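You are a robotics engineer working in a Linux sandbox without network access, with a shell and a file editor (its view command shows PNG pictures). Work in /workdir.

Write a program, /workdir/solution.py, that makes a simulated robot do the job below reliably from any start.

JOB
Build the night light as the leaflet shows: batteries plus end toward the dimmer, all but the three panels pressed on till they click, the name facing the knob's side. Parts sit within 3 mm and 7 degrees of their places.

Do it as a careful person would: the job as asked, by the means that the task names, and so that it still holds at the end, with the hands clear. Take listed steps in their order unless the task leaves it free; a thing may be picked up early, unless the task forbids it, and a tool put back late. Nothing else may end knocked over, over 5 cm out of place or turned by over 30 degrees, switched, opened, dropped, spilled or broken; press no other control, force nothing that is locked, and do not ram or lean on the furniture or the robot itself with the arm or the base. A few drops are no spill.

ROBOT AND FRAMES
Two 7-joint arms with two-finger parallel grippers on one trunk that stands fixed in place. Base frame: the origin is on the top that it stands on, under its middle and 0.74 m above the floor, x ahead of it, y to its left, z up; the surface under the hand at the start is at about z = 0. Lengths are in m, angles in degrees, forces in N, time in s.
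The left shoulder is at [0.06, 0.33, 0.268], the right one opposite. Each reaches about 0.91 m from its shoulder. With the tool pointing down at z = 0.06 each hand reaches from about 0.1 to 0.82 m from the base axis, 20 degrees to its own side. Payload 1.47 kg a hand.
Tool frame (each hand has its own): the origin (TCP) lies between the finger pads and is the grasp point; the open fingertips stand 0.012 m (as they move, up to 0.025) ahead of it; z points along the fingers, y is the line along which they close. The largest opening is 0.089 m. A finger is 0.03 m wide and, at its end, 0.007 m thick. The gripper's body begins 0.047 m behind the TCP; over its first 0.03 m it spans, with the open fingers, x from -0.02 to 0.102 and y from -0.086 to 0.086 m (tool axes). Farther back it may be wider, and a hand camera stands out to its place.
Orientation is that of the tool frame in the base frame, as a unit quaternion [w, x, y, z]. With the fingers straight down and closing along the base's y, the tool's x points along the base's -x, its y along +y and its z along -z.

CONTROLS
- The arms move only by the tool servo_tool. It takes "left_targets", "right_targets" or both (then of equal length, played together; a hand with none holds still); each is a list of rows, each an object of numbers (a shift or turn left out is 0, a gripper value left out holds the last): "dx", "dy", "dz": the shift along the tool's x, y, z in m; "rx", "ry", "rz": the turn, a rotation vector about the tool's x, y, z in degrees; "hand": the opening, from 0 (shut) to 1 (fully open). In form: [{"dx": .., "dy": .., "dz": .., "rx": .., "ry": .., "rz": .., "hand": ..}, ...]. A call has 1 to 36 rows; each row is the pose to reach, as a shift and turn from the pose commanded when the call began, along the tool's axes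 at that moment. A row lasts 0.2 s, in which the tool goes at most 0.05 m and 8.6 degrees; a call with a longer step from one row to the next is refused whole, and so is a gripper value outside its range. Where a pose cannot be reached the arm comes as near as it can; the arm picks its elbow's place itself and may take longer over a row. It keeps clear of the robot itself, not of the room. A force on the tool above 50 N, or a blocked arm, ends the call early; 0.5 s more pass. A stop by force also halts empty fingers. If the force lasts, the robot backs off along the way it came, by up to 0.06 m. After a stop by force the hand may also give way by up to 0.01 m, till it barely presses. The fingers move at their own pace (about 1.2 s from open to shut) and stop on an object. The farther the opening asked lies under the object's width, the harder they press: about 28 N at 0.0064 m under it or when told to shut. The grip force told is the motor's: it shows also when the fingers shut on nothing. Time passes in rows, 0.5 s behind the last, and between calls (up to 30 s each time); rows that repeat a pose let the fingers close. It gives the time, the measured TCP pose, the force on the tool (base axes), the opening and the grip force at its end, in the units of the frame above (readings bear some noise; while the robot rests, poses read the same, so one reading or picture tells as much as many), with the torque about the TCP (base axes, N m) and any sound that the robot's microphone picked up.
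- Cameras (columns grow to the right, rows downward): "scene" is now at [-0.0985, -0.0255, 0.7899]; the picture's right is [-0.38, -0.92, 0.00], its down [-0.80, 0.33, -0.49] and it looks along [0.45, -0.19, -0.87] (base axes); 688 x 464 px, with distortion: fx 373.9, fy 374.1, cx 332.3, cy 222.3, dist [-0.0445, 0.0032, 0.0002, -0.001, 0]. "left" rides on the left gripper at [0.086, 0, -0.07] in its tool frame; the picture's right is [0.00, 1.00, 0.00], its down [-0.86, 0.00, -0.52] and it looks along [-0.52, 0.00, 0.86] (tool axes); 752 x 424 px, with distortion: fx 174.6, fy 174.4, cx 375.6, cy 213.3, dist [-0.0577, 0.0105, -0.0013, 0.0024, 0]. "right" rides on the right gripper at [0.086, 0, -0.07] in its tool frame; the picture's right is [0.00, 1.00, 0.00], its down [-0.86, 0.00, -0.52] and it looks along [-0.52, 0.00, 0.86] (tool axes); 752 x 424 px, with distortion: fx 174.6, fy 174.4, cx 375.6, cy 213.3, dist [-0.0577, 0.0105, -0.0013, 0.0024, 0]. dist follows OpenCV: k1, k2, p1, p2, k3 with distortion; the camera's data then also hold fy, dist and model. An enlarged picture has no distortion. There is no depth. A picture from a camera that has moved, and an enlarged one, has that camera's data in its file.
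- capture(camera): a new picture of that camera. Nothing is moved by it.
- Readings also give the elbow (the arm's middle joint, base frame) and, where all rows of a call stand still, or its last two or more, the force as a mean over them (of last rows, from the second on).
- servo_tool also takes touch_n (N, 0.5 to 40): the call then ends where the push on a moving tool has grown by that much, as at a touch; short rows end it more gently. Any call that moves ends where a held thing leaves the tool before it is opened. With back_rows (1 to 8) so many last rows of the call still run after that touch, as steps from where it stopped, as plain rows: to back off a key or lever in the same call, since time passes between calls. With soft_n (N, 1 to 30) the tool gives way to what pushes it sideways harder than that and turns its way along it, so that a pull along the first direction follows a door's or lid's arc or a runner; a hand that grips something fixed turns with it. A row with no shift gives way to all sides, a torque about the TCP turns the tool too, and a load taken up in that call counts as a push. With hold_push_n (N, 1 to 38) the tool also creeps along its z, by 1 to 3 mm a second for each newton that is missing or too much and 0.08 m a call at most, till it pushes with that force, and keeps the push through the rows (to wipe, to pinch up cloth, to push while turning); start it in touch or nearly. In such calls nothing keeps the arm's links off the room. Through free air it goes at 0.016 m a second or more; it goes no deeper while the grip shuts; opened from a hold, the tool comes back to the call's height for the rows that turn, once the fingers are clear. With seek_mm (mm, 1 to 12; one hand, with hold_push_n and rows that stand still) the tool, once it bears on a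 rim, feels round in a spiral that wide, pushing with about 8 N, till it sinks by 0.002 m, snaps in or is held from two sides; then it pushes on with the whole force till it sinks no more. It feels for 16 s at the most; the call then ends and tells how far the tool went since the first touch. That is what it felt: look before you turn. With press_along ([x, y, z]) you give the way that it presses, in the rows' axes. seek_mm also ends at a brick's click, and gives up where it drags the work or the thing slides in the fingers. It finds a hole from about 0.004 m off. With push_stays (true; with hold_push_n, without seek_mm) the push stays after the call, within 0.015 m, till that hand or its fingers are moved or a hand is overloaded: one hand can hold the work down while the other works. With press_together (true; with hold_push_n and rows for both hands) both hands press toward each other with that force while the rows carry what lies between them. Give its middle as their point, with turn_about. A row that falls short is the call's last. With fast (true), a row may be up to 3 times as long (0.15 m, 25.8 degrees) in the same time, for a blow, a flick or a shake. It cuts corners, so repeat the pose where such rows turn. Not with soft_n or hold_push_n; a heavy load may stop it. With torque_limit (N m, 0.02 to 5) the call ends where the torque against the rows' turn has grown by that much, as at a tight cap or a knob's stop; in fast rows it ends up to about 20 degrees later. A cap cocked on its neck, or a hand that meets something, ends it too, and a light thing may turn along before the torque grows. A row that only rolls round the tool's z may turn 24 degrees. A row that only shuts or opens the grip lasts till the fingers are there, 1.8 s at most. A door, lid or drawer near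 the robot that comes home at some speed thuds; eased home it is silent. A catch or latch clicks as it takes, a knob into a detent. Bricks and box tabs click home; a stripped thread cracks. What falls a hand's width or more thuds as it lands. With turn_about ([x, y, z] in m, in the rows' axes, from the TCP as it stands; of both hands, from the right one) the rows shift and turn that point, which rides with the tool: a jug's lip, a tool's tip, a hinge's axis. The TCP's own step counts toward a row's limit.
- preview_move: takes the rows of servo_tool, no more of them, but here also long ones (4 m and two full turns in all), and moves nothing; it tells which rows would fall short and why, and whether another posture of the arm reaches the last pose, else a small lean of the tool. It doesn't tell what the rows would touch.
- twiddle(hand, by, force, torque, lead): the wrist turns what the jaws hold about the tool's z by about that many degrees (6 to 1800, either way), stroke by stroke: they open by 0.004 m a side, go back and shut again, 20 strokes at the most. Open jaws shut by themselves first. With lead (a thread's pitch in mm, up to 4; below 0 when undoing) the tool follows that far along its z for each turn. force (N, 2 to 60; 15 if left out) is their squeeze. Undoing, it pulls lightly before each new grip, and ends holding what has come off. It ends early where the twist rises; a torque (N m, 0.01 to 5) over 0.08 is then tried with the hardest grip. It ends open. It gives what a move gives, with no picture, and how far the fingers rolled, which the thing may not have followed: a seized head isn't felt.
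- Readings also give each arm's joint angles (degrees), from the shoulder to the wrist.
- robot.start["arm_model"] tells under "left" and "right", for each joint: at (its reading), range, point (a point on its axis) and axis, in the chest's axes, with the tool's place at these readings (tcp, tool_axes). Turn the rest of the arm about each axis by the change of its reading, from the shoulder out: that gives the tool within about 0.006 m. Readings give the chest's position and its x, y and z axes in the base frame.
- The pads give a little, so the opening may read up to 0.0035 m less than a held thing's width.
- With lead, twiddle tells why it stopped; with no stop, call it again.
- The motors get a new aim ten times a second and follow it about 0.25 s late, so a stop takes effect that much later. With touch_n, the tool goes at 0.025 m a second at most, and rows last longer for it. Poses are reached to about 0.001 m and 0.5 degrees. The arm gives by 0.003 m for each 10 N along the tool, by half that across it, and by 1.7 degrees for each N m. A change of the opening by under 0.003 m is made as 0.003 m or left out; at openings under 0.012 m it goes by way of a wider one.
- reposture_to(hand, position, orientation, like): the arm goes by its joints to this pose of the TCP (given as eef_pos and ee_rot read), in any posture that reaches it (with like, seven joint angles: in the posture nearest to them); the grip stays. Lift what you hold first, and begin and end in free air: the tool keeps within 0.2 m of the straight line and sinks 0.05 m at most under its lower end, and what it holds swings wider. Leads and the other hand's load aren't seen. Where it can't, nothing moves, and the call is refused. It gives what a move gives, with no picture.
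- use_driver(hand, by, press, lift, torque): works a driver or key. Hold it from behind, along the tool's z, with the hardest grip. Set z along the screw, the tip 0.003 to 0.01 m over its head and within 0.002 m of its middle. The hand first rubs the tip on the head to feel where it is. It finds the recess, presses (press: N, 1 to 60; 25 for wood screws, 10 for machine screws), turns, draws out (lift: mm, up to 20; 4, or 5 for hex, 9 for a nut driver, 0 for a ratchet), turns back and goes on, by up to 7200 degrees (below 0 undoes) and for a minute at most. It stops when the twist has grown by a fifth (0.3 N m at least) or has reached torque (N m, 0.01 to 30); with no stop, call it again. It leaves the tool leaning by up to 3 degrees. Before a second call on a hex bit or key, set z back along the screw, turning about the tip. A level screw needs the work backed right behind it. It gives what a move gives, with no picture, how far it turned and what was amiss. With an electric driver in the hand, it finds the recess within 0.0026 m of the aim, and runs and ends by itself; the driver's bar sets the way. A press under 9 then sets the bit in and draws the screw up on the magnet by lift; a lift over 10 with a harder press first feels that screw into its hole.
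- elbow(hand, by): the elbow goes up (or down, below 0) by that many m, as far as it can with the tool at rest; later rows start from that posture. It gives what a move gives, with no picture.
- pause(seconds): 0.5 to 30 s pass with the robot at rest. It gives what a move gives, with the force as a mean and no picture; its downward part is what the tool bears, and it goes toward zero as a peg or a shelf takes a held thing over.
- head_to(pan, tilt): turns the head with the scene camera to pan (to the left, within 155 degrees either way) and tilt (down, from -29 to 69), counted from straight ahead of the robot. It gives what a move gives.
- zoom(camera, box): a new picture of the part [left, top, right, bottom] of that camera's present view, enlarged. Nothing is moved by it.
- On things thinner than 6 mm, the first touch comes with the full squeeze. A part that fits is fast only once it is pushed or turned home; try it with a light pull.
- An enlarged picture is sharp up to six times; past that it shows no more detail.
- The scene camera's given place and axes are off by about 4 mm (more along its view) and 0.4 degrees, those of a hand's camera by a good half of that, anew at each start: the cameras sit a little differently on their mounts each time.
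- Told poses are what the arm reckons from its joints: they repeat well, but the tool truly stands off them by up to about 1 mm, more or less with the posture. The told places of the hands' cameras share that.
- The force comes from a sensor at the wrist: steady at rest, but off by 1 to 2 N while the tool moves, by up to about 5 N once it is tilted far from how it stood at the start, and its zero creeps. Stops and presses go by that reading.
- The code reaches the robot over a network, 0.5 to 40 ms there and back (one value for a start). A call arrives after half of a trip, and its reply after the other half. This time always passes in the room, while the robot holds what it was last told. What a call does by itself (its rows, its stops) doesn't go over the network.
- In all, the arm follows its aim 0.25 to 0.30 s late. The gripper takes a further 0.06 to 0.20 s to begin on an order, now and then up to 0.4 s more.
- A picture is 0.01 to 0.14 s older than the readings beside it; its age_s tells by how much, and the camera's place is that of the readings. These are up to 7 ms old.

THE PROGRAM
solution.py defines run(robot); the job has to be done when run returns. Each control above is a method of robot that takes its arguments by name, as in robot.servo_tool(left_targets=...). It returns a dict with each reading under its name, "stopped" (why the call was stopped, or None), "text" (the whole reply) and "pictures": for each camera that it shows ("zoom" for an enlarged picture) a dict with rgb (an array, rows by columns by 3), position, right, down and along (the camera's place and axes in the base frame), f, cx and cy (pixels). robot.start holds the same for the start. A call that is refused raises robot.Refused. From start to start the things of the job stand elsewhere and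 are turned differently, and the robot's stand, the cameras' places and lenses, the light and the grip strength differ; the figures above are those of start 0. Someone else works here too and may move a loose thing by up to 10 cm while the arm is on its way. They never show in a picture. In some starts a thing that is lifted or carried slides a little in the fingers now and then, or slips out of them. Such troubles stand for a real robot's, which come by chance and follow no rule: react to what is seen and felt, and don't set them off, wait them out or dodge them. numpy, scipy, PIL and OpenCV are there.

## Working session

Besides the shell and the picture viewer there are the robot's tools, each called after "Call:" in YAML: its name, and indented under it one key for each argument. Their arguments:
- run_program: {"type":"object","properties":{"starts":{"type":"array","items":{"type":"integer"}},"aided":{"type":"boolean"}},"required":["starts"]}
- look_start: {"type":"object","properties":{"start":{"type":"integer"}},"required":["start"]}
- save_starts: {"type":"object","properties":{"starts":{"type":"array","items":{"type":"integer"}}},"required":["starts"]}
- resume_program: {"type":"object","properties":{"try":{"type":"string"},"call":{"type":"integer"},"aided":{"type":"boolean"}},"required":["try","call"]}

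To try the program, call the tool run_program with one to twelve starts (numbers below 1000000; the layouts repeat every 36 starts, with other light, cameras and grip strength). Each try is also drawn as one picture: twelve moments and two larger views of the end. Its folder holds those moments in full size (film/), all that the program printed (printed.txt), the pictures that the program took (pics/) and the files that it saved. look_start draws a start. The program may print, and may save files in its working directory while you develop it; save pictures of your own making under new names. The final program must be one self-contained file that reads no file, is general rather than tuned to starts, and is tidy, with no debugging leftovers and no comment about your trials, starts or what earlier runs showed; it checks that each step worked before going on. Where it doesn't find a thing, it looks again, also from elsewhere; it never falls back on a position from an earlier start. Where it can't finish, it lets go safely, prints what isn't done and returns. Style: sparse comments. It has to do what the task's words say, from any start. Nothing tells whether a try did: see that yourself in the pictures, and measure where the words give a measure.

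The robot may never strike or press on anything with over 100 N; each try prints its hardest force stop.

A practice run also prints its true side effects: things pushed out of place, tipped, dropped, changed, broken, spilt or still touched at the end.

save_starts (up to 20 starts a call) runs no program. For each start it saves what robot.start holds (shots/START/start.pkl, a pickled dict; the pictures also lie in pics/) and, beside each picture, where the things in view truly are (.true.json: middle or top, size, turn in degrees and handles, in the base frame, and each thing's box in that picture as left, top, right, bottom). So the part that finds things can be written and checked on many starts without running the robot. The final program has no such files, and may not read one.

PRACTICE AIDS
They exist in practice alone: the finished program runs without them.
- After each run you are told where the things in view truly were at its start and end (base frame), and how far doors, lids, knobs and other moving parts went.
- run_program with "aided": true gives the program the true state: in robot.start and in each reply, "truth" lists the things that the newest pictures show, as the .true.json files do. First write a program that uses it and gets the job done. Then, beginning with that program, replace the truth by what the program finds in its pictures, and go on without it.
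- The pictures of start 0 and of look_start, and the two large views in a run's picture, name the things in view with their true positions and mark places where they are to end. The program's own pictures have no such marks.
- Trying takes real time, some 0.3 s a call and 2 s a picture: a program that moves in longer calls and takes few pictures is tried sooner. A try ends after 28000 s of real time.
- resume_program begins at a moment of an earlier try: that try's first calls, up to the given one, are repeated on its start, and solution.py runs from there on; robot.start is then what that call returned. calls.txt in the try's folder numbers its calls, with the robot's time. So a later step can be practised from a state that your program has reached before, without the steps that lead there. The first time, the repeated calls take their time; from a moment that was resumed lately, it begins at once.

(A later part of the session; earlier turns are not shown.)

```bash
cd /workdir && cat src/b_solids.py src/g_search.py
```

```text
# ---------------------------------------------------------------- shapes

COLOURS = {
    "table": (185, 185, 185), "black": (55, 55, 55), "brass": (190, 145, 45),
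    "steel": (170, 170, 170), "print": (205, 205, 205), "wood": (178, 142, 96),
    "hole": (60, 48, 34), "white": (220, 220, 220), "led": (220, 180, 65),
    "cell": (45, 80, 168), "pink": (190, 110, 135), "yellow": (178, 157, 50),
    "sky": (100, 152, 200), "skip": (0, 0, 0),
}
# Hue in degrees, how far it may stray, and the least saturation.
HUES = {"wood": (30, 11, 0.3), "led": (45, 11, 0.33), "yellow": (52, 8, 0.45), "pink": (342, 18, 0.25),
        "sky": (204, 9, 0.3), "cell": (221, 10, 0.5)}
KINDS = list(COLOURS)
KIND = {name: i for i, name in enumerate(KINDS)}
DARK_KINDS = ("black", "hole")


def contrast_table():
    """The RGB weights that best tell each kind from each other kind; zero where none do."""
    table = np.zeros((len(KINDS), len(KINDS), 3))
    for a, b in itertools.permutations(KINDS, 2):
        step = np.subtract(COLOURS[a], COLOURS[b], dtype=float)
        dark = (a in DARK_KINDS) + (b in DARK_KINDS)
        if dark == 0:
            step -= 0.9 * step.mean()
        if dark < 2 and "skip" not in (a, b) and np.linalg.norm(step) > 30:
            table[KIND[a], KIND[b]] = unit(step)
    return table


CONTRAST = contrast_table()


class Solid:
    """A convex prism, given in mm by its anticlockwise outline and its two heights."""

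    def __init__(self, kind, outline, z0, z1, place=np.eye(4), pitch=2.5, edges=True):
        self.kind = KIND[kind]
        outline = np.asarray(outline, float) * MM
        count = len(outline)
        low = apply(place, np.c_[outline, np.full(count, z0 * MM)])
        high = apply(place, np.c_[outline, np.full(count, z1 * MM)])
        up = place[:3, 2]
        sides = unit(np.cross(np.roll(low, -1, 0) - low, up))
        self.corners = np.vstack([low, high])
        self.normals = np.vstack([sides, -up, up])
        self.offsets = np.r_[np.sum(sides * low, 1), -up @ low[0], up @ high[0]]
        samples = [np.zeros((0, 12))]
        for i in range(count if edges else 0):
            j = (i + 1) % count
            for a, b, n1, n2 in ((low[i], low[j], sides[i], -up), (high[i], high[j], sides[i], up),
                                 (low[i], high[i], sides[i], sides[i - 1])):
                length = np.linalg.norm(b - a)
                if length > 0.6 * MM:
                    n = max(1, int(length / (pitch * MM) + 0.37))
                    points = a + np.outer((np.arange(n) + 0.5) / n, b - a)
                    samples.append(np.c_[points, np.tile(np.r_[unit(b - a), n1, n2], (n, 1))])
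        self.samples = np.vstack(samples)

    def depth(self, eye, rays):
        slope = rays @ self.normals.T
        t = (self.offsets - self.normals @ eye) / np.where(np.abs(slope) < 1e-12, 1e-12, slope)
        enter = np.where(slope < 0, t, -np.inf).max(1)
        leave = np.where(slope < 0, np.inf, t).min(1)
        return np.where((enter < leave) & (enter > 0), enter, np.inf)

    def moved(self, pose, edges=True):
        solid, spin = copy.copy(self), pose[:3, :3].T
        solid.corners, solid.normals = apply(pose, self.corners), self.normals @ spin
        solid.offsets = self.offsets + solid.normals @ pose[:3, 3]
        samples = self.samples[:None if edges else 0]
        solid.samples = (samples.reshape(-1, 4, 3) @ spin).reshape(-1, 12) + np.r_[pose[:3, 3], np.zeros(9)]
        return solid


def rectangle(x0, x1, y0, y1):
    return [(x0, y0), (x1, y0), (x1, y1), (x0, y1)]


def circle(x, y, radius, count=24, start=0.0, sweep=360.0):
    angles = np.radians(start + np.linspace(0, sweep, count, endpoint=sweep < 360))
    return np.c_[x + radius * np.cos(angles), y + radius * np.sin(angles)]


def block(kind, x, y, length, width, z0, z1, **options):
    outline = rectangle(x - length / 2, x + length / 2, y - width / 2, y + width / 2)
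    return Solid(kind, outline, z0, z1, **options)


def post(kind, x, y, radius, z0, z1, count=24, **options):
    return Solid(kind, circle(x, y, radius, count), z0, z1, **options)


def first_hit(eye, rays, groups):
    """Kind and depth of what each ray meets first; groups hold (solids, pose)."""
    depth = np.full(len(rays), np.inf)
    kind = np.full(len(rays), KIND["table"])
    for solids, pose in groups:
        local_eye, local_rays = apply(inv(pose), eye), rays @ pose[:3, :3]
        for solid in solids:
            d = solid.depth(local_eye, local_rays)
            nearer = d < depth
            depth[nearer], kind[nearer] = d[nearer], solid.kind
    return kind, depth


# ---------------------------------------------------------------- fitting shapes to pictures

class View:
    """An undistorted picture with its camera's pose (x right, y down, z ahead)."""

    def __init__(self, rgb, pose, focal, centre):
        self.rgb, self.pose, self.focal, self.centre = rgb, pose, focal, np.asarray(centre, float)
        self.smooth = cv2.GaussianBlur(rgb, (0, 0), 0.7)
        self.clear, self.rough = np.ones(rgb.shape[:2], np.float32), False

    @property
    def eye(self):
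        return self.pose[:3, 3]

    def pixels(self, points):
        local = (np.asarray(points) - self.eye) @ self.pose[:3, :3]
        return self.centre + self.focal * local[..., :2] / np.maximum(local[..., 2:], 1e-4)

    def rays(self, pixels):
        xy = (np.asarray(pixels, float) - self.centre) / self.focal
        return unit(np.concatenate([xy, np.ones_like(xy[..., :1])], -1) @ self.pose[:3, :3].T)

    def sample(self, pixels, image):
        u, v = np.atleast_2d(*np.moveaxis(np.clip(pixels, -9, 9999).astype(np.float32), -1, 0))
        return cv2.remap(image, u, v, cv2.INTER_LINEAR).reshape(pixels.shape[:-1] + image.shape[2:])

    def shows(self, pixels):
        return self.sample(pixels, self.clear) > 0.99

    def hide_balls(self, balls):
        height, width = self.clear.shape
        rays = self.rays(np.moveaxis(np.mgrid[2:width:4, 2:height:4], 0, -1))
        to = balls[:, :3] - self.eye
        tangent = np.sqrt(np.maximum(dots(to, to) - balls[:, 3] ** 2, 1e-6))
        free = np.all(rays @ to.T < tangent, -1).T.astype(np.float32)
        self.clear *= cv2.resize(free, (width, height), interpolation=cv2.INTER_NEAREST)

    def hide_solids(self, solids, pose):
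        for solid in solids:
            pixels = np.clip(self.pixels(apply(pose, solid.corners)), -2e4, 2e4)
            cv2.fillConvexPoly(self.clear, cv2.convexHull(pixels.round().astype(np.int32)), 0)

    def colours_at(self, points):
        pixels = self.pixels(points)
        return self.sample(pixels, self.smooth)[self.shows(pixels)]

    def likeness(self):
        """How much each pixel looks like each coloured kind, taking the brighter dull pixels for grey."""
        usable = self.smooth[::4, ::4][self.clear[::4, ::4] > 0]
        dull = usable[(usable.min(1) > 0.73 * usable.max(1)) & (usable.min(1) > 80)]
        grey = np.median(dull[dull.sum(1) >= np.median(dull.sum(1))], 0) if len(dull) > 200 else 170.0
        hue, colour, light = cv2.split(cv2.cvtColor(np.float32(self.smooth / grey), cv2.COLOR_RGB2HSV))
        maps = {"black": ramp(light, 0.6, 0.4) * ramp(colour, 0.55, 0.35)}
        for kind, (middle, half, least) in HUES.items():
            maps[kind] = ramp(np.abs(wrap(hue - middle)), half + 5, half) * ramp(colour, least - 0.1, least)
            maps[kind] *= ramp(light, 0.12, 0.22)
        return maps


def outline_in(view, solids, pose, others=()):
    """The points of the solids' outlines that this view should show as edges."""
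    samples = np.vstack([s.samples for s in solids])
    owner = np.repeat(np.arange(len(solids)), [len(s.samples) for s in solids])
    sight = samples[:, :3] - apply(inv(pose), view.eye)
    keep = np.sum(sight * samples[:, 6:9], 1) * np.sum(sight * samples[:, 9:], 1) < 0
    keep &= view.shows(view.pixels(apply(pose, samples[:, :3])))
    index = np.flatnonzero(keep)
    if not len(index):
        return None
    samples, sight = samples[index], sight[index]
    out = unit(np.cross(samples[:, 3:6], sight))
    out *= np.sign(np.sum(out * (samples[:, 6:9] + samples[:, 9:]), 1))[:, None]
    points, out = apply(pose, samples[:, :3]), out @ pose[:3, :3].T
    offsets = np.array([-0.25, 0.25, -0.6, 1.2])[:, None, None] * MM
    rays = unit(points + offsets * out - view.eye).reshape(-1, 3)
    kind, depth = (a.reshape(4, -1) for a in first_hit(view.eye, rays, [(solids, pose), *others]))
    own = np.array([s.kind for s in solids])[owner[index]]
    distance = np.linalg.norm(sight, axis=1)
    weights = CONTRAST[own, kind[1]]
    keep = (kind[0] == own) & (kind[2] == own) & (kind[1] == kind[3]) & weights.any(1)
    keep &= depth[1] > distance - 1.5 * MM
    return dict(point=samples[keep, :3], tangent=samples[keep, 3:6], out=out[keep],
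                weights=weights[keep]) if keep.any() else None


def find_edges(view, outline, pose, reach):
    """Adds to an outline the planes through the eye in which its edges were found."""
    points = apply(pose, outline["point"])
    tangent = outline["tangent"] @ pose[:3, :3].T
    at = view.pixels(points)
    along = unit(view.pixels(points + MM * tangent) - at)
    across = along[:, ::-1] * (1, -1)
    scale = np.sum((view.pixels(points + MM * outline["out"]) - at) * across, 1) / MM
    across, scale = across * np.sign(scale)[:, None], np.abs(scale)
    span = np.maximum(reach * scale, 2.0)
    stride = max(0.5, np.median(span) / 24)
    half = max(2, int(round(min(0.5 * MM * np.median(scale), 2.0) / stride)))
    count = int(min(span.max(), 2 * np.median(span)) / stride) + half + 1
    steps = np.arange(-count, count + 1) * stride
    line = at[:, None] + steps[:, None] * across[:, None]
    side = np.clip(0.5 * MM * scale, 0.5, 2.5)[:, None, None] * along[:, None]
    profile = sum(view.sample(line + k * side, view.smooth) for k in (-1, 0, 1)) / 3
    signal = np.einsum("nkc,nc->nk", profile, outline["weights"])
    kernel = np.r_[np.ones(half), 0, -np.ones(half)][None] / half
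    response = cv2.filter2D(signal, -1, kernel, borderType=cv2.BORDER_REPLICATE)
    peak = (response >= np.roll(response, 1, 1)) & (response > np.roll(response, -1, 1))
    peak &= (np.abs(steps) <= span[:, None]) & (cv2.erode(np.uint8(view.shows(line)), np.ones((1, 2 * half + 1))) > 0)
    peak[:, :half] = peak[:, -half:] = False
    merit = np.minimum(response, 40) + 0.15 * response
    merit = np.where(peak, merit * (1 - 0.5 * (steps / span[:, None]) ** 2), -1)
    rows, best = np.arange(len(at)), np.clip(merit.argmax(1), 1, len(steps) - 2)
    before, top, after = (response[rows, best + k] for k in (-1, 0, 1))
    shift = 0.5 * (before - after) / np.minimum(before - 2 * top + after, -1e-6)
    found = at + (steps[best] + np.clip(shift, -1, 1) * stride)[:, None] * across
    plane = unit(np.cross(view.rays(found), view.rays(found + along))) @ view.pose[:3, :3]
    seen = (merit[rows, best] > 0) & (top > 8)
    return dict(outline, plane=plane, seen=seen, grain=np.maximum(0.12 * MM, 0.35 / scale))


def edge_errors(edges, pose_in_camera):
    """Misses of the edges in m, and how they change with the thing's pose."""
    local = edges["plane"] @ pose_in_camera[:3, :3]
    return dots(edges["plane"], apply(pose_in_camera, edges["point"])), np.c_[local, np.cross(edges["point"], local)]


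def robust_weights(edges, error, width):
    width = np.maximum(width, 4 * edges["grain"])
    return edges["seen"] * np.clip(1 - (error / width) ** 2, 0, 1) ** 2 / (3 * edges["grain"]) ** 2


def spread(mm, degrees):
    return np.r_[np.multiply(mm, MM), np.radians(degrees)]


Fit = namedtuple("Fit", "pose score count")


def fit_pose(views, solids, guess, freedom, reaches=(5, 3, 1.5, 0.8), others=()):
    """Moves the solids from guess, as far as freedom lets them, onto the views' edges."""
    pose, stiffness = guess, np.diag(1 / freedom ** 2)
    for reach in np.multiply(reaches, MM):
        found = []
        for view in views:
            outline = outline_in(view, solids, pose, others)
            if outline:
                found.append((view, find_edges(view, outline, pose, reach)))
        if not found:
            return Fit(pose, 0.0, 0)
        for width in reach * np.array([1.5, 1.0, 0.7, 0.5, 0.5]):
            H, g = stiffness.copy(), stiffness @ untwist(inv(guess) @ pose)
            for view, edges in found:
                error, J = edge_errors(edges, inv(view.pose) @ pose)
                weighted = J.T * robust_weights(edges, error, width)
                H, g = H + weighted @ J, g + weighted @ error
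            pose = pose @ twist(-np.linalg.solve(H, g))
    good = np.concatenate([edges["seen"] & (np.abs(edge_errors(edges, inv(view.pose) @ pose)[0])
                                            < np.maximum(0.45 * MM, 2.5 * edges["grain"])) for view, edges in found])
    return Fit(pose, good.mean(), int(good.sum()))


# ---------------------------------------------------------------- finding things in pictures

def marks(kind, inside, outside, place=np.eye(4)):
    """Points in mm that should, and that should not, look like kind; each set weighs one in all."""
    return [(kind, point, sign / len(points)) for points, sign in ((inside, 1), (outside, -1))
            for point in apply(place, np.reshape(points, (-1, 3)) * MM)]


def patch(kind, length, width, z, x=0.0, y=0.0, rim=7.0):
    along = x + np.linspace(-1, 1, int(length / 25) + 3) * (length / 2 - 4)
    across = y + np.linspace(-1, 1, int(width / 20) + 1 + (width > 20)) * (width / 2 - 4) * (width > 20)
    outside = [(a, y + side * (width / 2 + rim), z) for a in along for side in (-1, 1)]
    outside += [(x + side * (length / 2 + rim), b, z) for b in across for side in (-1, 1)] * 2
    return marks(kind, [(a, b, z) for a in along for b in across], outside)


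def on_face(points):
    return [(u, v, 0) for u, v in points]


def leaflet_marks():
    blank = on_face([(-150, 235), (-150, 160), (-50, 160), (50, 160), (150, 155), (145, 110), (145, 30), (50, 22),
                     (-185, 105), (-115, 95), (90, 115), (50, 240), (140, 245)])
    wood = on_face([(120, 215), (145, 210), (170, 203), (115, 68), (140, 66), (165, 66), (20, 68), (45, 62),
                    (70, 54), (-180, 45), (-150, 28), (-125, 40)])
    black = on_face([(-180, 201), (-165, 198), (-150, 194), (-138, 189), (-120, 186)])
    sky = on_face([(-48, 94), (-55, 80), (53, 102), (53, 85)])
    found = marks("wood", wood, blank, SHEET) * 2 + marks("black", black, blank, SHEET) + marks("sky", sky, blank, SHEET)
    return [(kind, point, weight / 4) for kind, point, weight in found]


def panel_marks(kind, height, radius):
    inside = [(0, 20), (0, 34), *circle(0, height, 0.45 * radius, 5, 90)]
    outside = [(-radius - 6, 20), (radius + 6, 20), *circle(0, height, radius + 7, 5, -20, 220)]
    return marks(kind, on_face(inside), on_face(outside), UPRIGHT)


MARKS = {
    "base": patch("black", 196, 58, 8), "cover": patch("wood", 196, 58, 34, rim=12),
    "stand": patch("wood", 260, 50, 14, rim=10), "board": patch("wood", 90, 100, 6),
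    **dict.fromkeys(CELLS, patch("cell", 34.6, 14, 8, x=-7.1, rim=5)),
    "strip": marks("led", [(14 * i, 0, 13.6) for i in range(-5, 6)],
                   [(14 * i, y, 13.6) for i, y in ((-6, 0), (6, 0), *itertools.product((-4, 0, 4), (-1, 1)))
                    for y in [12 * y]]),
    "star": panel_marks("pink", 56, 22), "moon": panel_marks("yellow", 59, 23), "name": panel_marks("sky", 74, 36),
    "leaflet": leaflet_marks(),
}


def candidates(views, name, area, rest=np.eye(4), yaws=range(0, 360, 5), count=4):
    """The likeliest poses, with their merits, of a thing that rests somewhere in area (x0, x1, y0, y1)."""
    step = 0.004 if name == "leaflet" else 0.002
    probes = [(kind, apply(rest, point), weight) for kind, point, weight in MARKS[name]]
    pad = int(max(np.hypot(*point[:2]) for _, point, _ in probes) / step) + 2
    xs, ys = np.arange(area[0], area[1], step), np.arange(area[2], area[3], step)
    grid = np.stack(np.meshgrid(np.arange(-pad, len(xs) + pad) * step + xs[0],
                                np.arange(-pad, len(ys) + pad) * step + ys[0], [0.0], indexing="ij"), -1)[:, :, 0]

    @functools.cache
    def level(kind, z):
        total, seen = 0.0, 1e-6
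        for view in views:
            pixels = view.pixels(grid + z * UP)
            clear = view.sample(pixels, view.clear)
            total, seen = total + clear * view.sample(pixels, view.likeness[kind]), seen + clear
        return cv2.dilate(total / seen, None, iterations=int(kind == "led"))

    best, best_yaw = np.full((len(xs), len(ys)), -1.0), np.zeros((len(xs), len(ys)))
    for yaw in yaws:
        merit, spin = np.zeros(best.shape, np.float32), turn("z", yaw)
        for kind, point, weight in probes:
            i, j = pad + np.round((spin @ point)[:2] / step).astype(int)
            merit += np.float32(weight) * level(kind, round(point[2] / step) * step)[i:i + len(xs), j:j + len(ys)]
        merit = cv2.GaussianBlur(merit, (0, 0), 1.0)
        best_yaw[merit > best] = yaw
        best = np.maximum(best, merit)
    found = []
    for _ in range(count):
        i, j = np.unravel_index(best.argmax(), best.shape)
        found.append((best[i, j], flat(xs[i], ys[j], 0, best_yaw[i, j]) @ rest))
        best[max(i - 10, 0):i + 11, max(j - 10, 0):j + 11] = -1
    return found


def specks(views, area):
    """Where small dark things stand by themselves in area, with how nearly each is as wide as the knob."""
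    for view in views:
        _, _, boxes, middles = cv2.connectedComponentsWithStats(np.uint8(view.likeness["black"] > 0.5))
        rays = view.rays(middles)
        reaches = (view.eye[2] - 0.005) / np.maximum(-rays[:, 2], 0.01)
        points = view.eye + reaches[:, None] * rays + 0.005 * rays * (1, 1, 0)
        widths = boxes[:, 2:4].max(1) * reaches * (rays @ view.pose[:3, 2]) / view.focal
        for (x, y, _), width, shown in zip(points, widths, view.shows(middles)):
            if shown and 0.012 < width < 0.045 and area[0] < x < area[1] and area[2] < y < area[3]:
                yield 1 - abs(width - 0.023) / 0.03, flat(x, y)


def find_table(views, step=0.005, reach=1.4):
    """The pose of the table top's middle, from where its four edges show. Its x points to the back wall."""
    offsets = np.arange(-reach, reach, step)
    grid = np.stack(np.meshgrid(offsets, offsets, [0.0], indexing="ij"), -1)[:, :, 0]
    slopes, seen = 0.0, 0.3
    for view in views:
        pixels = view.pixels(grid)
        light = cv2.GaussianBlur(np.log(view.sample(pixels, view.smooth).sum(-1) + 60), (0, 0), 1.0)
        clear = cv2.erode(np.float32(view.shows(pixels)), np.ones((7, 7)))[..., None]
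        slope = np.stack(np.gradient(light), -1)
        slopes, seen = slopes + clear * slope / (np.linalg.norm(slope, axis=-1, keepdims=True) + 0.02), seen + clear
    slopes, (deep, wide) = np.float32(slopes / seen), np.round(TABLE_SIZE / 2 / step).astype(int)
    options = []
    for yaw in np.arange(-60, 60.1, 1.0):
        spin = turn("z", yaw)
        rows, columns = np.moveaxis(np.float32((grid @ spin.T + reach)[..., :2] / step), -1, 0)
        ahead, left = np.moveaxis(cv2.remap(slopes, columns, rows, cv2.INTER_LINEAR) @ spin[:2, :2], -1, 0)
        ahead, left = cv2.blur(ahead, (2 * wide + 1, 1)), cv2.blur(left, (1, 2 * deep + 1))
        merit = np.roll(ahead, deep, 0) - np.roll(ahead, -deep, 0) + np.roll(left, wide, 1) - np.roll(left, -wide, 1)
        merit[np.any(np.abs(grid[..., :2]) > TABLE_SIZE / 2, -1)] = -1
        options.append((merit.max(), frame(spin @ grid.reshape(-1, 3)[merit.argmax()], spin)))
    return max(options, key=lambda option: option[0])[1]
```

```bash
cd /workdir && cat src/h_eyes.py src/c_arms.py exp/dbg.py; cat dev/brief.sh dev/show.py dev/vw.py dev/sub.py
```

```text
WORK_AREA = (-0.08, 0.64, -0.7, 0.64)


def corners_of(name, pose, margin=0.0):
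    signs = np.array(list(itertools.product((-1, 1), repeat=3)))
    return np.vstack([apply(pose @ place, signs * (half + margin)) for place, half in BULK[name]])


class Eyes:
    """Takes pictures as views, with the robot itself masked out."""

    def __init__(self, body):
        self.body, self.room = body, body.room
        self.lens = body.robot.start["pictures"]
        self.head = camera_pose(self.lens["scene"])
        self.mount = {hand: inv(body.tool[hand]) @ camera_pose(self.lens[hand]) for hand in HANDS}
        self.calibrated = set()

    def pose(self, camera):
        return self.body.tool[camera] @ self.mount[camera] if camera in HANDS else self.head

    def view(self, camera, picture, fingers=False):
        rgb, focal, centre = picture["rgb"], picture["f"], (picture["cx"], picture["cy"])
        if "dist" in picture:
            lens = np.array([[focal, 0, centre[0]], [0, focal, centre[1]], [0, 0, 1]])
            rgb = cv2.undistort(rgb, lens, np.asarray(picture["dist"], float))
        view = View(rgb.astype(np.float32), self.pose(camera), focal, centre)
        view.rough = camera not in HANDS
        view.clear *= cv2.erode(np.uint8(cv2.blur(rgb.max(2), (3, 3)) > 0), np.ones((7, 7)))
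        balls = [MAST_BALLS[:-2]]
        for hand in HANDS:
            standing = self.room.standing(hand, load=False)
            balls.append(standing[:np.sum(self.room.arms[hand].ball_link < 5)] if hand == camera else standing)
        if not fingers:
            view.hide_balls(np.vstack(balls))
        if camera in HANDS and not fingers:
            view.hide_solids(hand_solids(self.room.opening[camera]), self.body.tool[camera])
        return view

    def whole(self, camera):
        picture = self.body.picture("capture", camera=camera)[camera]
        if camera not in HANDS:
            self.head = camera_pose(picture)
        return self.view(camera, picture)

    def zoom_on(self, camera, points, fingers=False):
        lens = self.lens[camera]
        local = apply(inv(self.pose(camera)), points)
        xy = np.clip(local[:, :2] / np.maximum(local[:, 2:], 1e-3), -2, 2)
        squares, (k1, k2) = dots(xy, xy)[:, None], lens["dist"][:2]
        pixels = xy * (1 + k1 * squares + k2 * squares ** 2) * lens["f"] + (lens["cx"], lens["cy"])
        size = np.array(lens["rgb"].shape[1::-1])
        low, high = np.clip([pixels.min(0), pixels.max(0)], 0, size)
        half = np.maximum((high - low) / 2, size / 12)
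        middle = np.clip((low + high) / 2, half, size - half)
        box = np.round([*(middle - half), *(middle + half)]).astype(int).tolist()
        self.last = self.view(camera, self.body.picture("zoom", camera=camera, box=box)["zoom"], fingers)
        return self.last

    def overview(self, pan=0, tilt=66):
        """The work area through the scene camera, in six enlarged parts."""
        self.body.call("head_to", pan=pan, tilt=tilt)
        self.whole("scene")
        xs, ys = np.linspace(*WORK_AREA[:2], 3), np.linspace(*WORK_AREA[2:], 4)
        return [self.zoom_on("scene", list(itertools.product(xs[i:i + 2], ys[j:j + 2], (0.0, 0.06))))
                for i in range(2) for j in range(3)]

    def calibrate(self, hand):
        """Finds how the hand's camera sits from how it sees the open fingers."""
        opening, tool = self.room.opening[hand], self.body.tool[hand]
        solids = finger_solids(opening)
        reach = opening / 2 + 0.022
        view = self.zoom_on(hand, apply(tool, list(itertools.product((-0.022, 0.022), (-reach, reach), (-0.02, 0.02)))), True)
        fit = fit_pose([view], solids, tool, spread((3, 3, 3), (0.25, 0.25, 0.25)), (6, 4, 2, 1, 0.6))
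        if fit.score > 0.6:
            self.mount[hand] = inv(fit.pose) @ view.pose
            self.calibrated.add(hand)
        return fit


# ---------------------------------------------------------------- the arms' kinematics and bulk

HANDS = ("left", "right")
DOWN = np.diag([-1.0, 1.0, -1.0])
JOINT_REACH = np.array([0.5, 0.5, 0.35, 0.4, 0.25, 0.25, 0.1])


def pointing_down(xyz, yaw):
    """The tool pose whose camera looks toward yaw."""
    return frame(xyz, turn("z", yaw) @ DOWN)


def tip_lead(opening):
    """How far the fingertips stand ahead of the TCP."""
    return np.sqrt(0.055 ** 2 - (opening / 2 - 0.009) ** 2) - 0.0299


def chain(first, last=None, count=1):
    return np.linspace(first, first if last is None else last, count) * MM


def hand_balls(opening):
    """Balls (x, y, z, radius) in the tool frame that cover the hand behind its fingers."""
    half, back = opening / 2 / MM, (tip_lead(opening) - tip_lead(0.018)) / MM
    balls = [chain((86, 0, -72, 22)), chain((68, 0, -92, 12), (42, 0, -125, 12), 3),
             chain((-45, 0, -105, 27)), chain((0, 0, -105, 40), (0, 0, -145, 46), 2)]
    for side in (-1, 1):
        balls += [chain((0, side * 27, -72, 28), (0, side * 24, -110, 34), 2),
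                  chain((0, side * (half + 10), back - 26, 16), (0, side * (half + 27), back - 50, 16), 2),
                  chain((0, side * (half / 2 + 42), back / 2 - 80, 16))]
    return np.vstack(balls)


def finger_balls(opening):
    half, tip = opening / 2 / MM, tip_lead(opening) / MM
    pads = [(x, 3.5, z, 4 + z / 10) for x in (-10, 0, 10) for z in (4, 14, 26)] + [(0, 8, 17, 7), (0, 8, 28, 7)]
    return np.array([(x, side * (half + y), tip - z, radius) for x, y, z, radius in pads for side in (-1, 1)]) * MM


# By link, in mm from the shoulder of the upright left arm; the right arm is its mirror image.
ARM_BALLS = [
    (0, chain((0, 0, -245, 68), (0, 0, -140, 52), 3)),
    (1, chain((0, 15, -75, 54), (0, 40, 0, 54), 2)),
    (2, chain((0, -25, 0, 50))), (2, chain((0, -80, 0, 50), (0, -65, 110, 50), 3)),
    (2, chain((0, 0, 115, 50), (0, 0, 190, 50), 2)),
    (3, chain((10, -25, 245, 56))), (3, chain((52, -30, 293, 48), (52, 20, 293, 48), 2)),
    (4, chain((52, 72, 293, 48), (-20, 55, 380, 46), 3)),
    (4, chain((-20, 0, 380, 48), (-25, 0, 480, 46), 3)),
    (5, chain((-25, 50, 525, 36))), (5, chain((-25, 75, 580, 34), (-25, 65, 636, 42), 2)),
    (6, chain((-25, -5, 636, 50))), (6, chain((-101, 0, 620, 46), (-101, 0, 700, 44), 2)),
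]
MAST_BALLS = np.vstack([chain((-15, 0, 25, 52)), chain((50, 0, 100, 30), (-70, 0, 100, 36), 4),
                        chain((-25, 0, 140, 26), (-140, 0, 720, 26), 16), chain((-130, 0, 790, 80))])


def spun(axis, angles):
    """Rotation matrices about one axis, or one axis each, by angles in radians."""
    return Rotation.from_rotvec(axis * angles[:, None]).as_matrix()


class Arm:
    def __init__(self, model, chest):
        self.range = np.radians(model["range"])
        self.points, self.axes = np.add(model["point"], chest), unit(np.array(model["axis"]))
        upright = self.links(-np.radians([model["at"]]))[0]
        self.points = np.array([apply(T, p) for T, p in zip(upright, self.points)])
        self.axes = np.array([T[:3, :3] @ a for T, a in zip(upright, self.axes)])
        tool_axes = Rotation.from_matrix(np.transpose(model["tool_axes"])).as_matrix()
        self.tool = upright[7] @ frame(np.add(model["tcp"], chest), tool_axes)
        self.shoulder = self.points[1]
        self.ball_link = np.concatenate([[link] * len(balls) for link, balls in ARM_BALLS])
        balls = np.vstack([balls for _, balls in ARM_BALLS])
        self.sense = np.sign(self.axes[0, 2])
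        self.ball_centre, self.ball_radius = self.shoulder + balls[:, :3] * (1, -self.sense, 1), balls[:, 3]

    def links(self, q):
        """For postures q (n by 7, radians): how the eight links have moved from standing upright."""
        T = np.tile(np.eye(4), (len(q), 8, 1, 1))
        for i, (point, axis) in enumerate(zip(self.points, self.axes)):
            T[:, i + 1, :3, :3] = spun(axis, q[:, i])
            T[:, i + 1, :3, 3] = point - T[:, i + 1, :3, :3] @ point
            T[:, i + 1] = T[:, i] @ T[:, i + 1]
        return T

    def tool_at(self, q):
        return self.links(np.atleast_2d(q))[:, 7] @ self.tool

    def balls(self, q):
        T = self.links(np.atleast_2d(q))[:, self.ball_link]
        return np.einsum("nkij,kj->nki", T[..., :3, :3], self.ball_centre) + T[..., :3, 3]

    def postures(self, tool, rolls=np.radians(np.arange(-172, 173, 2.0))):
        """Every posture within the joints' ranges that has the tool there and its last joint at one of rolls."""
        shoulder, elbow, wrist, flange = self.points[[1, 3, 4, 6]]
        moved = tool @ inv(self.tool)
        link6 = moved[:3, :3] @ spun(self.axes[6], -rolls)
        reach = apply(moved, flange) + link6 @ (wrist - flange) - shoulder
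        upper, fore = elbow - shoulder, wrist - elbow
        lengths = np.linalg.norm(upper), np.linalg.norm(fore)
        cosine = (dots(reach, reach) - lengths[0] ** 2 - lengths[1] ** 2) / (2 * np.prod(lengths))
        bend = np.arccos(np.clip(cosine, -1, 1)) + np.arctan2(upper[0], upper[2]) - np.arctan2(fore[0], fore[2])
        link4 = spun(self.axes[3], bend)
        bent, line = unit(upper + link4 @ fore), unit(reach)
        swung = spun(unit(np.cross(bent, line)), np.arccos(np.clip(dots(bent, line), -1, 1)))
        a, b = swung @ link4 @ self.axes[4], link6 @ self.axes[5]
        fixed = dots(a, line) * dots(b, line)
        by_cos, by_sin = dots(a, b) - fixed, dots(np.cross(line, a), b)
        ratio = -fixed / np.maximum(np.hypot(by_cos, by_sin), 1e-9)
        real, sense, found = (np.abs(cosine) < 0.995) & (np.abs(ratio) <= 1), self.sense, []
        for side, lean in itertools.product((-1, 1), repeat=2):
            U = spun(line, np.arctan2(by_sin, by_cos) + side * np.arccos(np.clip(ratio, -1, 1))) @ swung
            W = np.swapaxes(U @ link4, 1, 2) @ link6
            found.append(np.c_[sense * np.arctan2(lean * U[:, 1, 2], lean * U[:, 0, 2]),
                               lean * np.arccos(np.clip(U[:, 2, 2], -1, 1)),
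                               sense * np.arctan2(lean * U[:, 2, 1], -lean * U[:, 2, 0]), bend,
                               sense * np.arctan2(-W[:, 0, 1], W[:, 1, 1]),
                               np.arctan2(-W[:, 2, 0], W[:, 2, 2]), rolls][real])
        q = np.vstack(found)
        return q[np.all((q > self.range[:, 0] + 0.03) & (q < self.range[:, 1] - 0.03), 1)]


import pickle, time
np.set_printoptions(precision=2, suppress=True, linewidth=170)
LEVEL = 2
LOG = open('log.txt', 'w'); _print = print
def print(*a):
    _print(*a); log('PRINT', *a)
NAMES={'night light base':'base','wooden cover':'cover','white light strip':'strip','dimmer knob':'knob','pink star panel':'star','yellow moon panel':'moon','blue name panel':'name','panel stand':'stand','battery board':'board','leaflet':'leaflet'}
DBG = dict(calls=0, truth={}, pics=0, t=0)
def log(*a, level=1):
    if level <= LEVEL: _print(f"[{DBG['calls']}/{DBG['pics']}]", *a, flush=True, file=LOG)
_call = Body.call
def call(self, control, **kw):
    DBG['calls'] += 1
    try: r = _call(self, control, **kw)
    except Trouble as t:
        log('REFUSED', control, kw.get('hand'), np.round(kw.get('like', 0)), {h: np.degrees(q).round() for h, q in self.room.posture.items()}, t); raise
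    if r.get('heard'): log('HEARD', r['heard'])
    if r.get('stopped'): log('STOPPED', control, r['stopped'][:75], {h: self.tool[h][:3, 3].round(3) for h in HANDS if self.room.load[h]}, level=1)
    if control in ('zoom', 'capture'):
        DBG['pics'] += 1
        if 'truth' in r: DBG['truth'] = r['truth']
    return r
Body.call = call
_view = Eyes.view
def view(self, camera, picture, fingers=False):
    v = _view(self, camera, picture, fingers)
    pickle.dump(dict(jpg=cv2.imencode('.png', np.uint8(v.rgb))[1], pose=v.pose, focal=v.focal, centre=v.centre, clear=np.packbits(v.clear > .5), camera=camera, tool=dict(self.body.tool), poses=dict(self.room.poses), load=dict(self.room.load), built=list(self.room.built), done=list(self.room.done), opening=dict(self.room.opening), posture=dict(self.room.posture), truth=DBG['truth']), open(f"v{DBG['pics']}.pkl", 'wb'))
    return v
Eyes.view = view
HALF = {'base': 0, 'cover': 18, 'strip': 6.8, 'knob': 8.5, 'star': 41, 'moon': 41, 'name': 55, **dict.fromkeys(CELLS, 7), 'stand': 8.5, 'board': 4.5}
def report(tag, who, name, hand=None):
    room, body = who.room, who.body
    pose = body.tool[hand] @ room.load[hand][1] if hand else room.poses[name]
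    T = [t for t in DBG['truth'] if NAMES.get(t['name'], CELLS[0] if t['name'] == 'battery' else None) == (CELLS[0] if name in CELLS else name)]
    line = f'  {tag} {name} {np.round(pose[:3, 3] * 1e3, 1)} {yaw_of(pose):.1f}'
    if T and tag not in ('aimed', 'released'):
        mid = apply(pose, [0, 0, HALF[name] * MM]); t = min(T, key=lambda t: np.linalg.norm(t['centre'] - mid))
        line += f" err {np.round((mid - t['centre']) @ levelled(pose, 0)[:3, :3] * 1e3, 1)[:2 if name == 'base' else 3]} {wrap(yaw_of(pose) - t['yaw']):.1f} tilt {t.get('tilt')}"
    log(line, level=1 if T or tag == 'stock' else 2)
for R in /workdir/runs/$1*; do echo "== $(basename $R)"; grep -E "PRINT|STOPPED|posture|plan |rests at|DROP|HEARD [^s]" $R/log.txt | sed -E 's/\[ *(-?[0-9.]+) +-?[0-9.]+ +[0-9.]+ *\]/\1/; s/ +/ /g; s/ battery//; s/Trying again: //; s/^\[[0-9\/]+\] rests at ([-0-9.]+) ([0-9.]+)/r\1(\2)/; s/^\[[0-9\/]+\] plan ([a-z]+) (.)[a-z]+ ([-0-9]+)[.0-9]* [-0-9.]+ ([0-9]+)/| \1:\2\3t\4/' | cut -c1-170 | awk '/PRINT|STOPPED|posture|DROP|HEARD/{printf "\n   %s\n", $0; next} {printf "%s ", $0}' | grep -v '^$'; done
import sys,re
run,start,n=sys.argv[1],sys.argv[2],int(sys.argv[3]); skip=sys.argv[4] if len(sys.argv)>4 else 'recognise|aim error|load [a-z ]+\['
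L=open(f'/workdir/runs/{run}/log.txt').read().split('\n'); i=next(k for k,l in enumerate(L) if re.search(start,l)); L=[l for l in L[i:] if not re.search(skip,l)]
L=[l for k,l in enumerate(L) if ' down ' not in l or k+2>=len(L) or ' down ' not in L[k+2] or ' down ' not in L[k+1]]
for l in L[:n]: print(re.sub(r'(\.\d)\d',r'\1',re.sub(r' +',' ',l).replace('[ ','[').replace(' ]',']'))[:170] if '/' in l[:9] and not re.search(r' \d\.\d+[/ ]\d',l) else re.sub(r' +',' ',l).replace('[ ','[')[:170])
from env import *
def load(run,n):
    d=pickle.load(open(glob.glob(f'/workdir/runs/{run}/v{n}.pkl')[0],'rb')); rgb=cv2.imdecode(d['jpg'],1)
    v=View(np.float32(rgb),d['pose'],d['focal'],d['centre']); v.rough=d['camera']=='scene'; v.clear=np.float32(np.unpackbits(d['clear'])[:rgb.shape[0]*rgb.shape[1]].reshape(rgb.shape[:2])); return v,d
class FB: pass
def finder_of(d):
    R=Room({}); R.poses=dict(d['poses']); R.load=dict(d['load']); R.built=list(d['built']); R.done=list(d.get('done',[])); R.opening=d['opening']
    e=FB(); e.room=R; e.body=FB(); e.body.tool=d['tool']; return Finder(e)
def log(*a,level=1): print(*a)
def report(*a): pass
import env; env.log=log; env.report=report
def draw(v,d,wires=True):
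    im=np.ascontiguousarray(np.uint8(v.rgb*(.6+.4*v.clear[...,None]))[:,:,::-1])
    if wires:
        G=dict(d['poses']); G.update({l[0]:d['tool'][h]@l[1] for h,l in d['load'].items() if l})
        for n,P in G.items():
            o=outline_in(v,SOLIDS[n],P,[(SOLIDS[m],Q) for m,Q in G.items() if m!=n]) if n not in ('leaflet','table') else None
            if o:
                for p in v.pixels(apply(P,o['point'])): cv2.circle(im,tuple(np.int32(p*8)),10,(0,255,0),-1,cv2.LINE_AA,3)
    return im
if __name__=='__main__':
    run,cols,sc=sys.argv[1],int(sys.argv[2]),float(sys.argv[3]); ims=[]
    for n in sys.argv[4:]:
        im=draw(*load(run,n.rstrip('r')),not n.endswith('r')); cv2.putText(im,n,(5,22),0,.8,(0,0,255),2); ims.append(im)
    mont(ims,'/workdir/pics/m.png',cols,sc)
import glob
def _p(p): return '/workdir/'+p if '/' in p else glob.glob(f'/workdir/src/{p}*.py')[0]
def sub(p,a,b):
    p=_p(p); s=open(p).read(); assert s.count(a)==1,(p,a,s.count(a)); open(p,'w').write(s.replace(a,b))
def between(p,a,b,new):
    p=_p(p); s=open(p).read(); i=s.index(a); j=s.index(b,i+1) if b else len(s); open(p,'w').write(s[:i]+new+s[j:])
```

```bash
cd /workdir && bash dev/brief.sh 021 | cut -c1-420 | awk '!s[$0]++' | head -70; grep -h "aim error" runs/021*/log.txt | sed -E 's/.*error //' | tr -d '[]' | awk '{for(i=1;i<=6;i++){s[i]+=$i*$i; if($i*$i>m[i])m[i]=$i*$i}n++}END{for(i=1;i<=6;i++)printf "%.2f(%.2f) ", sqrt(s[i]/n), sqrt(m[i]); print n}'
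```

```text
== 021_start10
| first:l4t0 r5.3(6.4) r0.3(6.1) | second:l5t0 r4.1(8.5) r-0.3(10.0) | strip:l19t0 
   [143/26] PRINT the strip is not seen well from near.
| strip:l19t0 
   [150/28] PRINT the strip lies differently.
| strip:l11t15 
   [164/30] STOPPED servo_tool stopped in row 3 (left hand): the held thing left the tool; the commanded p {'left': array([ 0.43, -0.33, 0.05])}
   [164/30] PRINT stopped in row 3 (left hand): the held thing left the tool; the commanded pose is now the measured one.
| strip:l11t15 r2.1(6.8) r-0.9(23.0) | cover:r12t15 
   [257/47] HEARD thud
   [257/47] STOPPED reposture_to stopped (right hand): the held thing left the tool; the commanded pose is n {'right': array([0.41, 0.05, 0.29])}
   [257/47] PRINT stopped (right hand): the held thing left the tool; the commanded pose is now the measured one.
| cover:r10t15 r0.3(7.6) r-0.2(20.7) | knob:l9t30 r1.7(7.2) r-0.4(6.3) | star:l12t30 r1.3(6.5) | moon:r16t0 r8.8(8.3) 
   [485/81] PRINT the moon is not in its seat.
| moon:r6t45 
   [508/90] PRINT the moon lies differently.
| moon:l4t45 
   [518/92] PRINT the moon lies differently.
| moon:l19t0 
   [525/94] PRINT the moon is not where it was.
   [547/103] PRINT the moon is not where it was.
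| moon:r14t55 
   [568/112] PRINT the moon is not where it was.
   [582/119] PRINT no hand can take the moon.
   [583/119] PRINT no hand can take the moon.
   [584/119] PRINT no hand can take the moon.
   [585/119] PRINT no hand can take the moon.
   [586/119] PRINT no hand can take the moon.
   [587/119] PRINT no hand can take the moon.
   [588/119] PRINT no hand can take the moon.
   [589/119] PRINT no hand can take the moon.
   [590/119] PRINT no hand can take the moon.
   [591/119] PRINT no hand can take the moon.
   [592/119] PRINT no hand can take the moon.
   [593/119] PRINT no hand can take the moon.
| name:r13t0 
   [618/123] STOPPED servo_tool stopped in row 3 (right hand): the force on the tool changed by as much as {'right': array([ 0.22, -0.27, 0.18])}
   [618/123] PRINT the right hand met something.
   [626/125] STOPPED servo_tool stopped in row 3 (right hand): the force on the tool changed by as much as {'right': array([ 0.22, -0.27, 0.18])}
   [626/125] PRINT the right hand met something.
   [634/127] STOPPED servo_tool stopped in row 3 (right hand): the force on the tool changed by as much as {'right': array([ 0.22, -0.26, 0.18])}
   [634/127] PRINT the right hand met something.
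   [642/129] STOPPED servo_tool stopped in row 3 (right hand): the force on the tool changed by as much as {'right': array([ 0.22, -0.26, 0.18])}
   [642/129] PRINT the right hand met something.
   [650/131] STOPPED servo_tool stopped in row 3 (right hand): the force on the tool changed by as much as {'right': array([ 0.22, -0.27, 0.18])}
   [650/131] PRINT the right hand met something.
   [658/133] STOPPED servo_tool stopped in row 3 (right hand): the force on the tool changed by as much as {'right': array([ 0.22, -0.26, 0.18])}
   [658/133] PRINT the right hand met something.
   [667/136] STOPPED servo_tool stopped in row 3 (right hand): the force on the tool changed by as much as {'right': array([ 0.22, -0.27, 0.18])}
   [667/136] PRINT the right hand met something.
   [675/138] STOPPED servo_tool stopped in row 3 (right hand): the force on the tool changed by as much as {'right': array([ 0.22, -0.26, 0.18])}
   [675/138] PRINT the right hand met something.
   [683/140] STOPPED servo_tool stopped in row 3 (right hand): the force on the tool changed by as much as {'right': array([ 0.22, -0.26, 0.18])}
   [683/140] PRINT the right hand met something.
   [691/142] STOPPED servo_tool stopped in row 3 (right hand): the force on the tool changed by as much as {'right': array([ 0.22, -0.27, 0.18])}
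   [691/142] PRINT the right hand met something.
   [699/144] STOPPED servo_tool stopped in row 3 (right hand): the force on the tool changed by as much as {'right': array([ 0.22, -0.26, 0.18])}
   [699/144] PRINT the right hand met something.
   [707/146] STOPPED servo_tool stopped in row 3 (right hand): the force on the tool changed by as much as {'right': array([ 0.22, -0.26, 0.18])}
   [707/146] PRINT the right hand met something.
   [715/148] STOPPED servo_tool stopped in row 3 (right hand): the force on the tool changed by as much as {'right': array([ 0.22, -0.26, 0.18])}
   [715/148] PRINT the right hand met something.
   [723/150] STOPPED servo_tool stopped in row 3 (right hand): the force on the tool changed by as much as {'right': array([ 0.22, -0.26, 0.18])}
   [723/150] PRINT the right hand met something.
   [730/152] PRINT the cover is not seen well from near.
   [734/154] STOPPED servo_tool stopped in row 3 (right hand): the force on the tool changed by as much as {'right': array([ 0.22, -0.26, 0.18])}
   [734/154] PRINT the right hand met something.
   [740/156] STOPPED servo_tool stopped in row 3 (right hand): the force on the tool changed by as much as {'right': array([ 0.22, -0.26, 0.18])}
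   [740/156] PRINT the right hand met something.
   [748/158] STOPPED servo_tool stopped in row 3 (right hand): the force on the tool changed by as much as {'right': array([ 0.22, -0.26, 0.18])}
2.52(9.70) 0.42(0.97) 17.31(20.51) 0.20(0.48) 0.17(0.40) 0.20(0.50) 47
```

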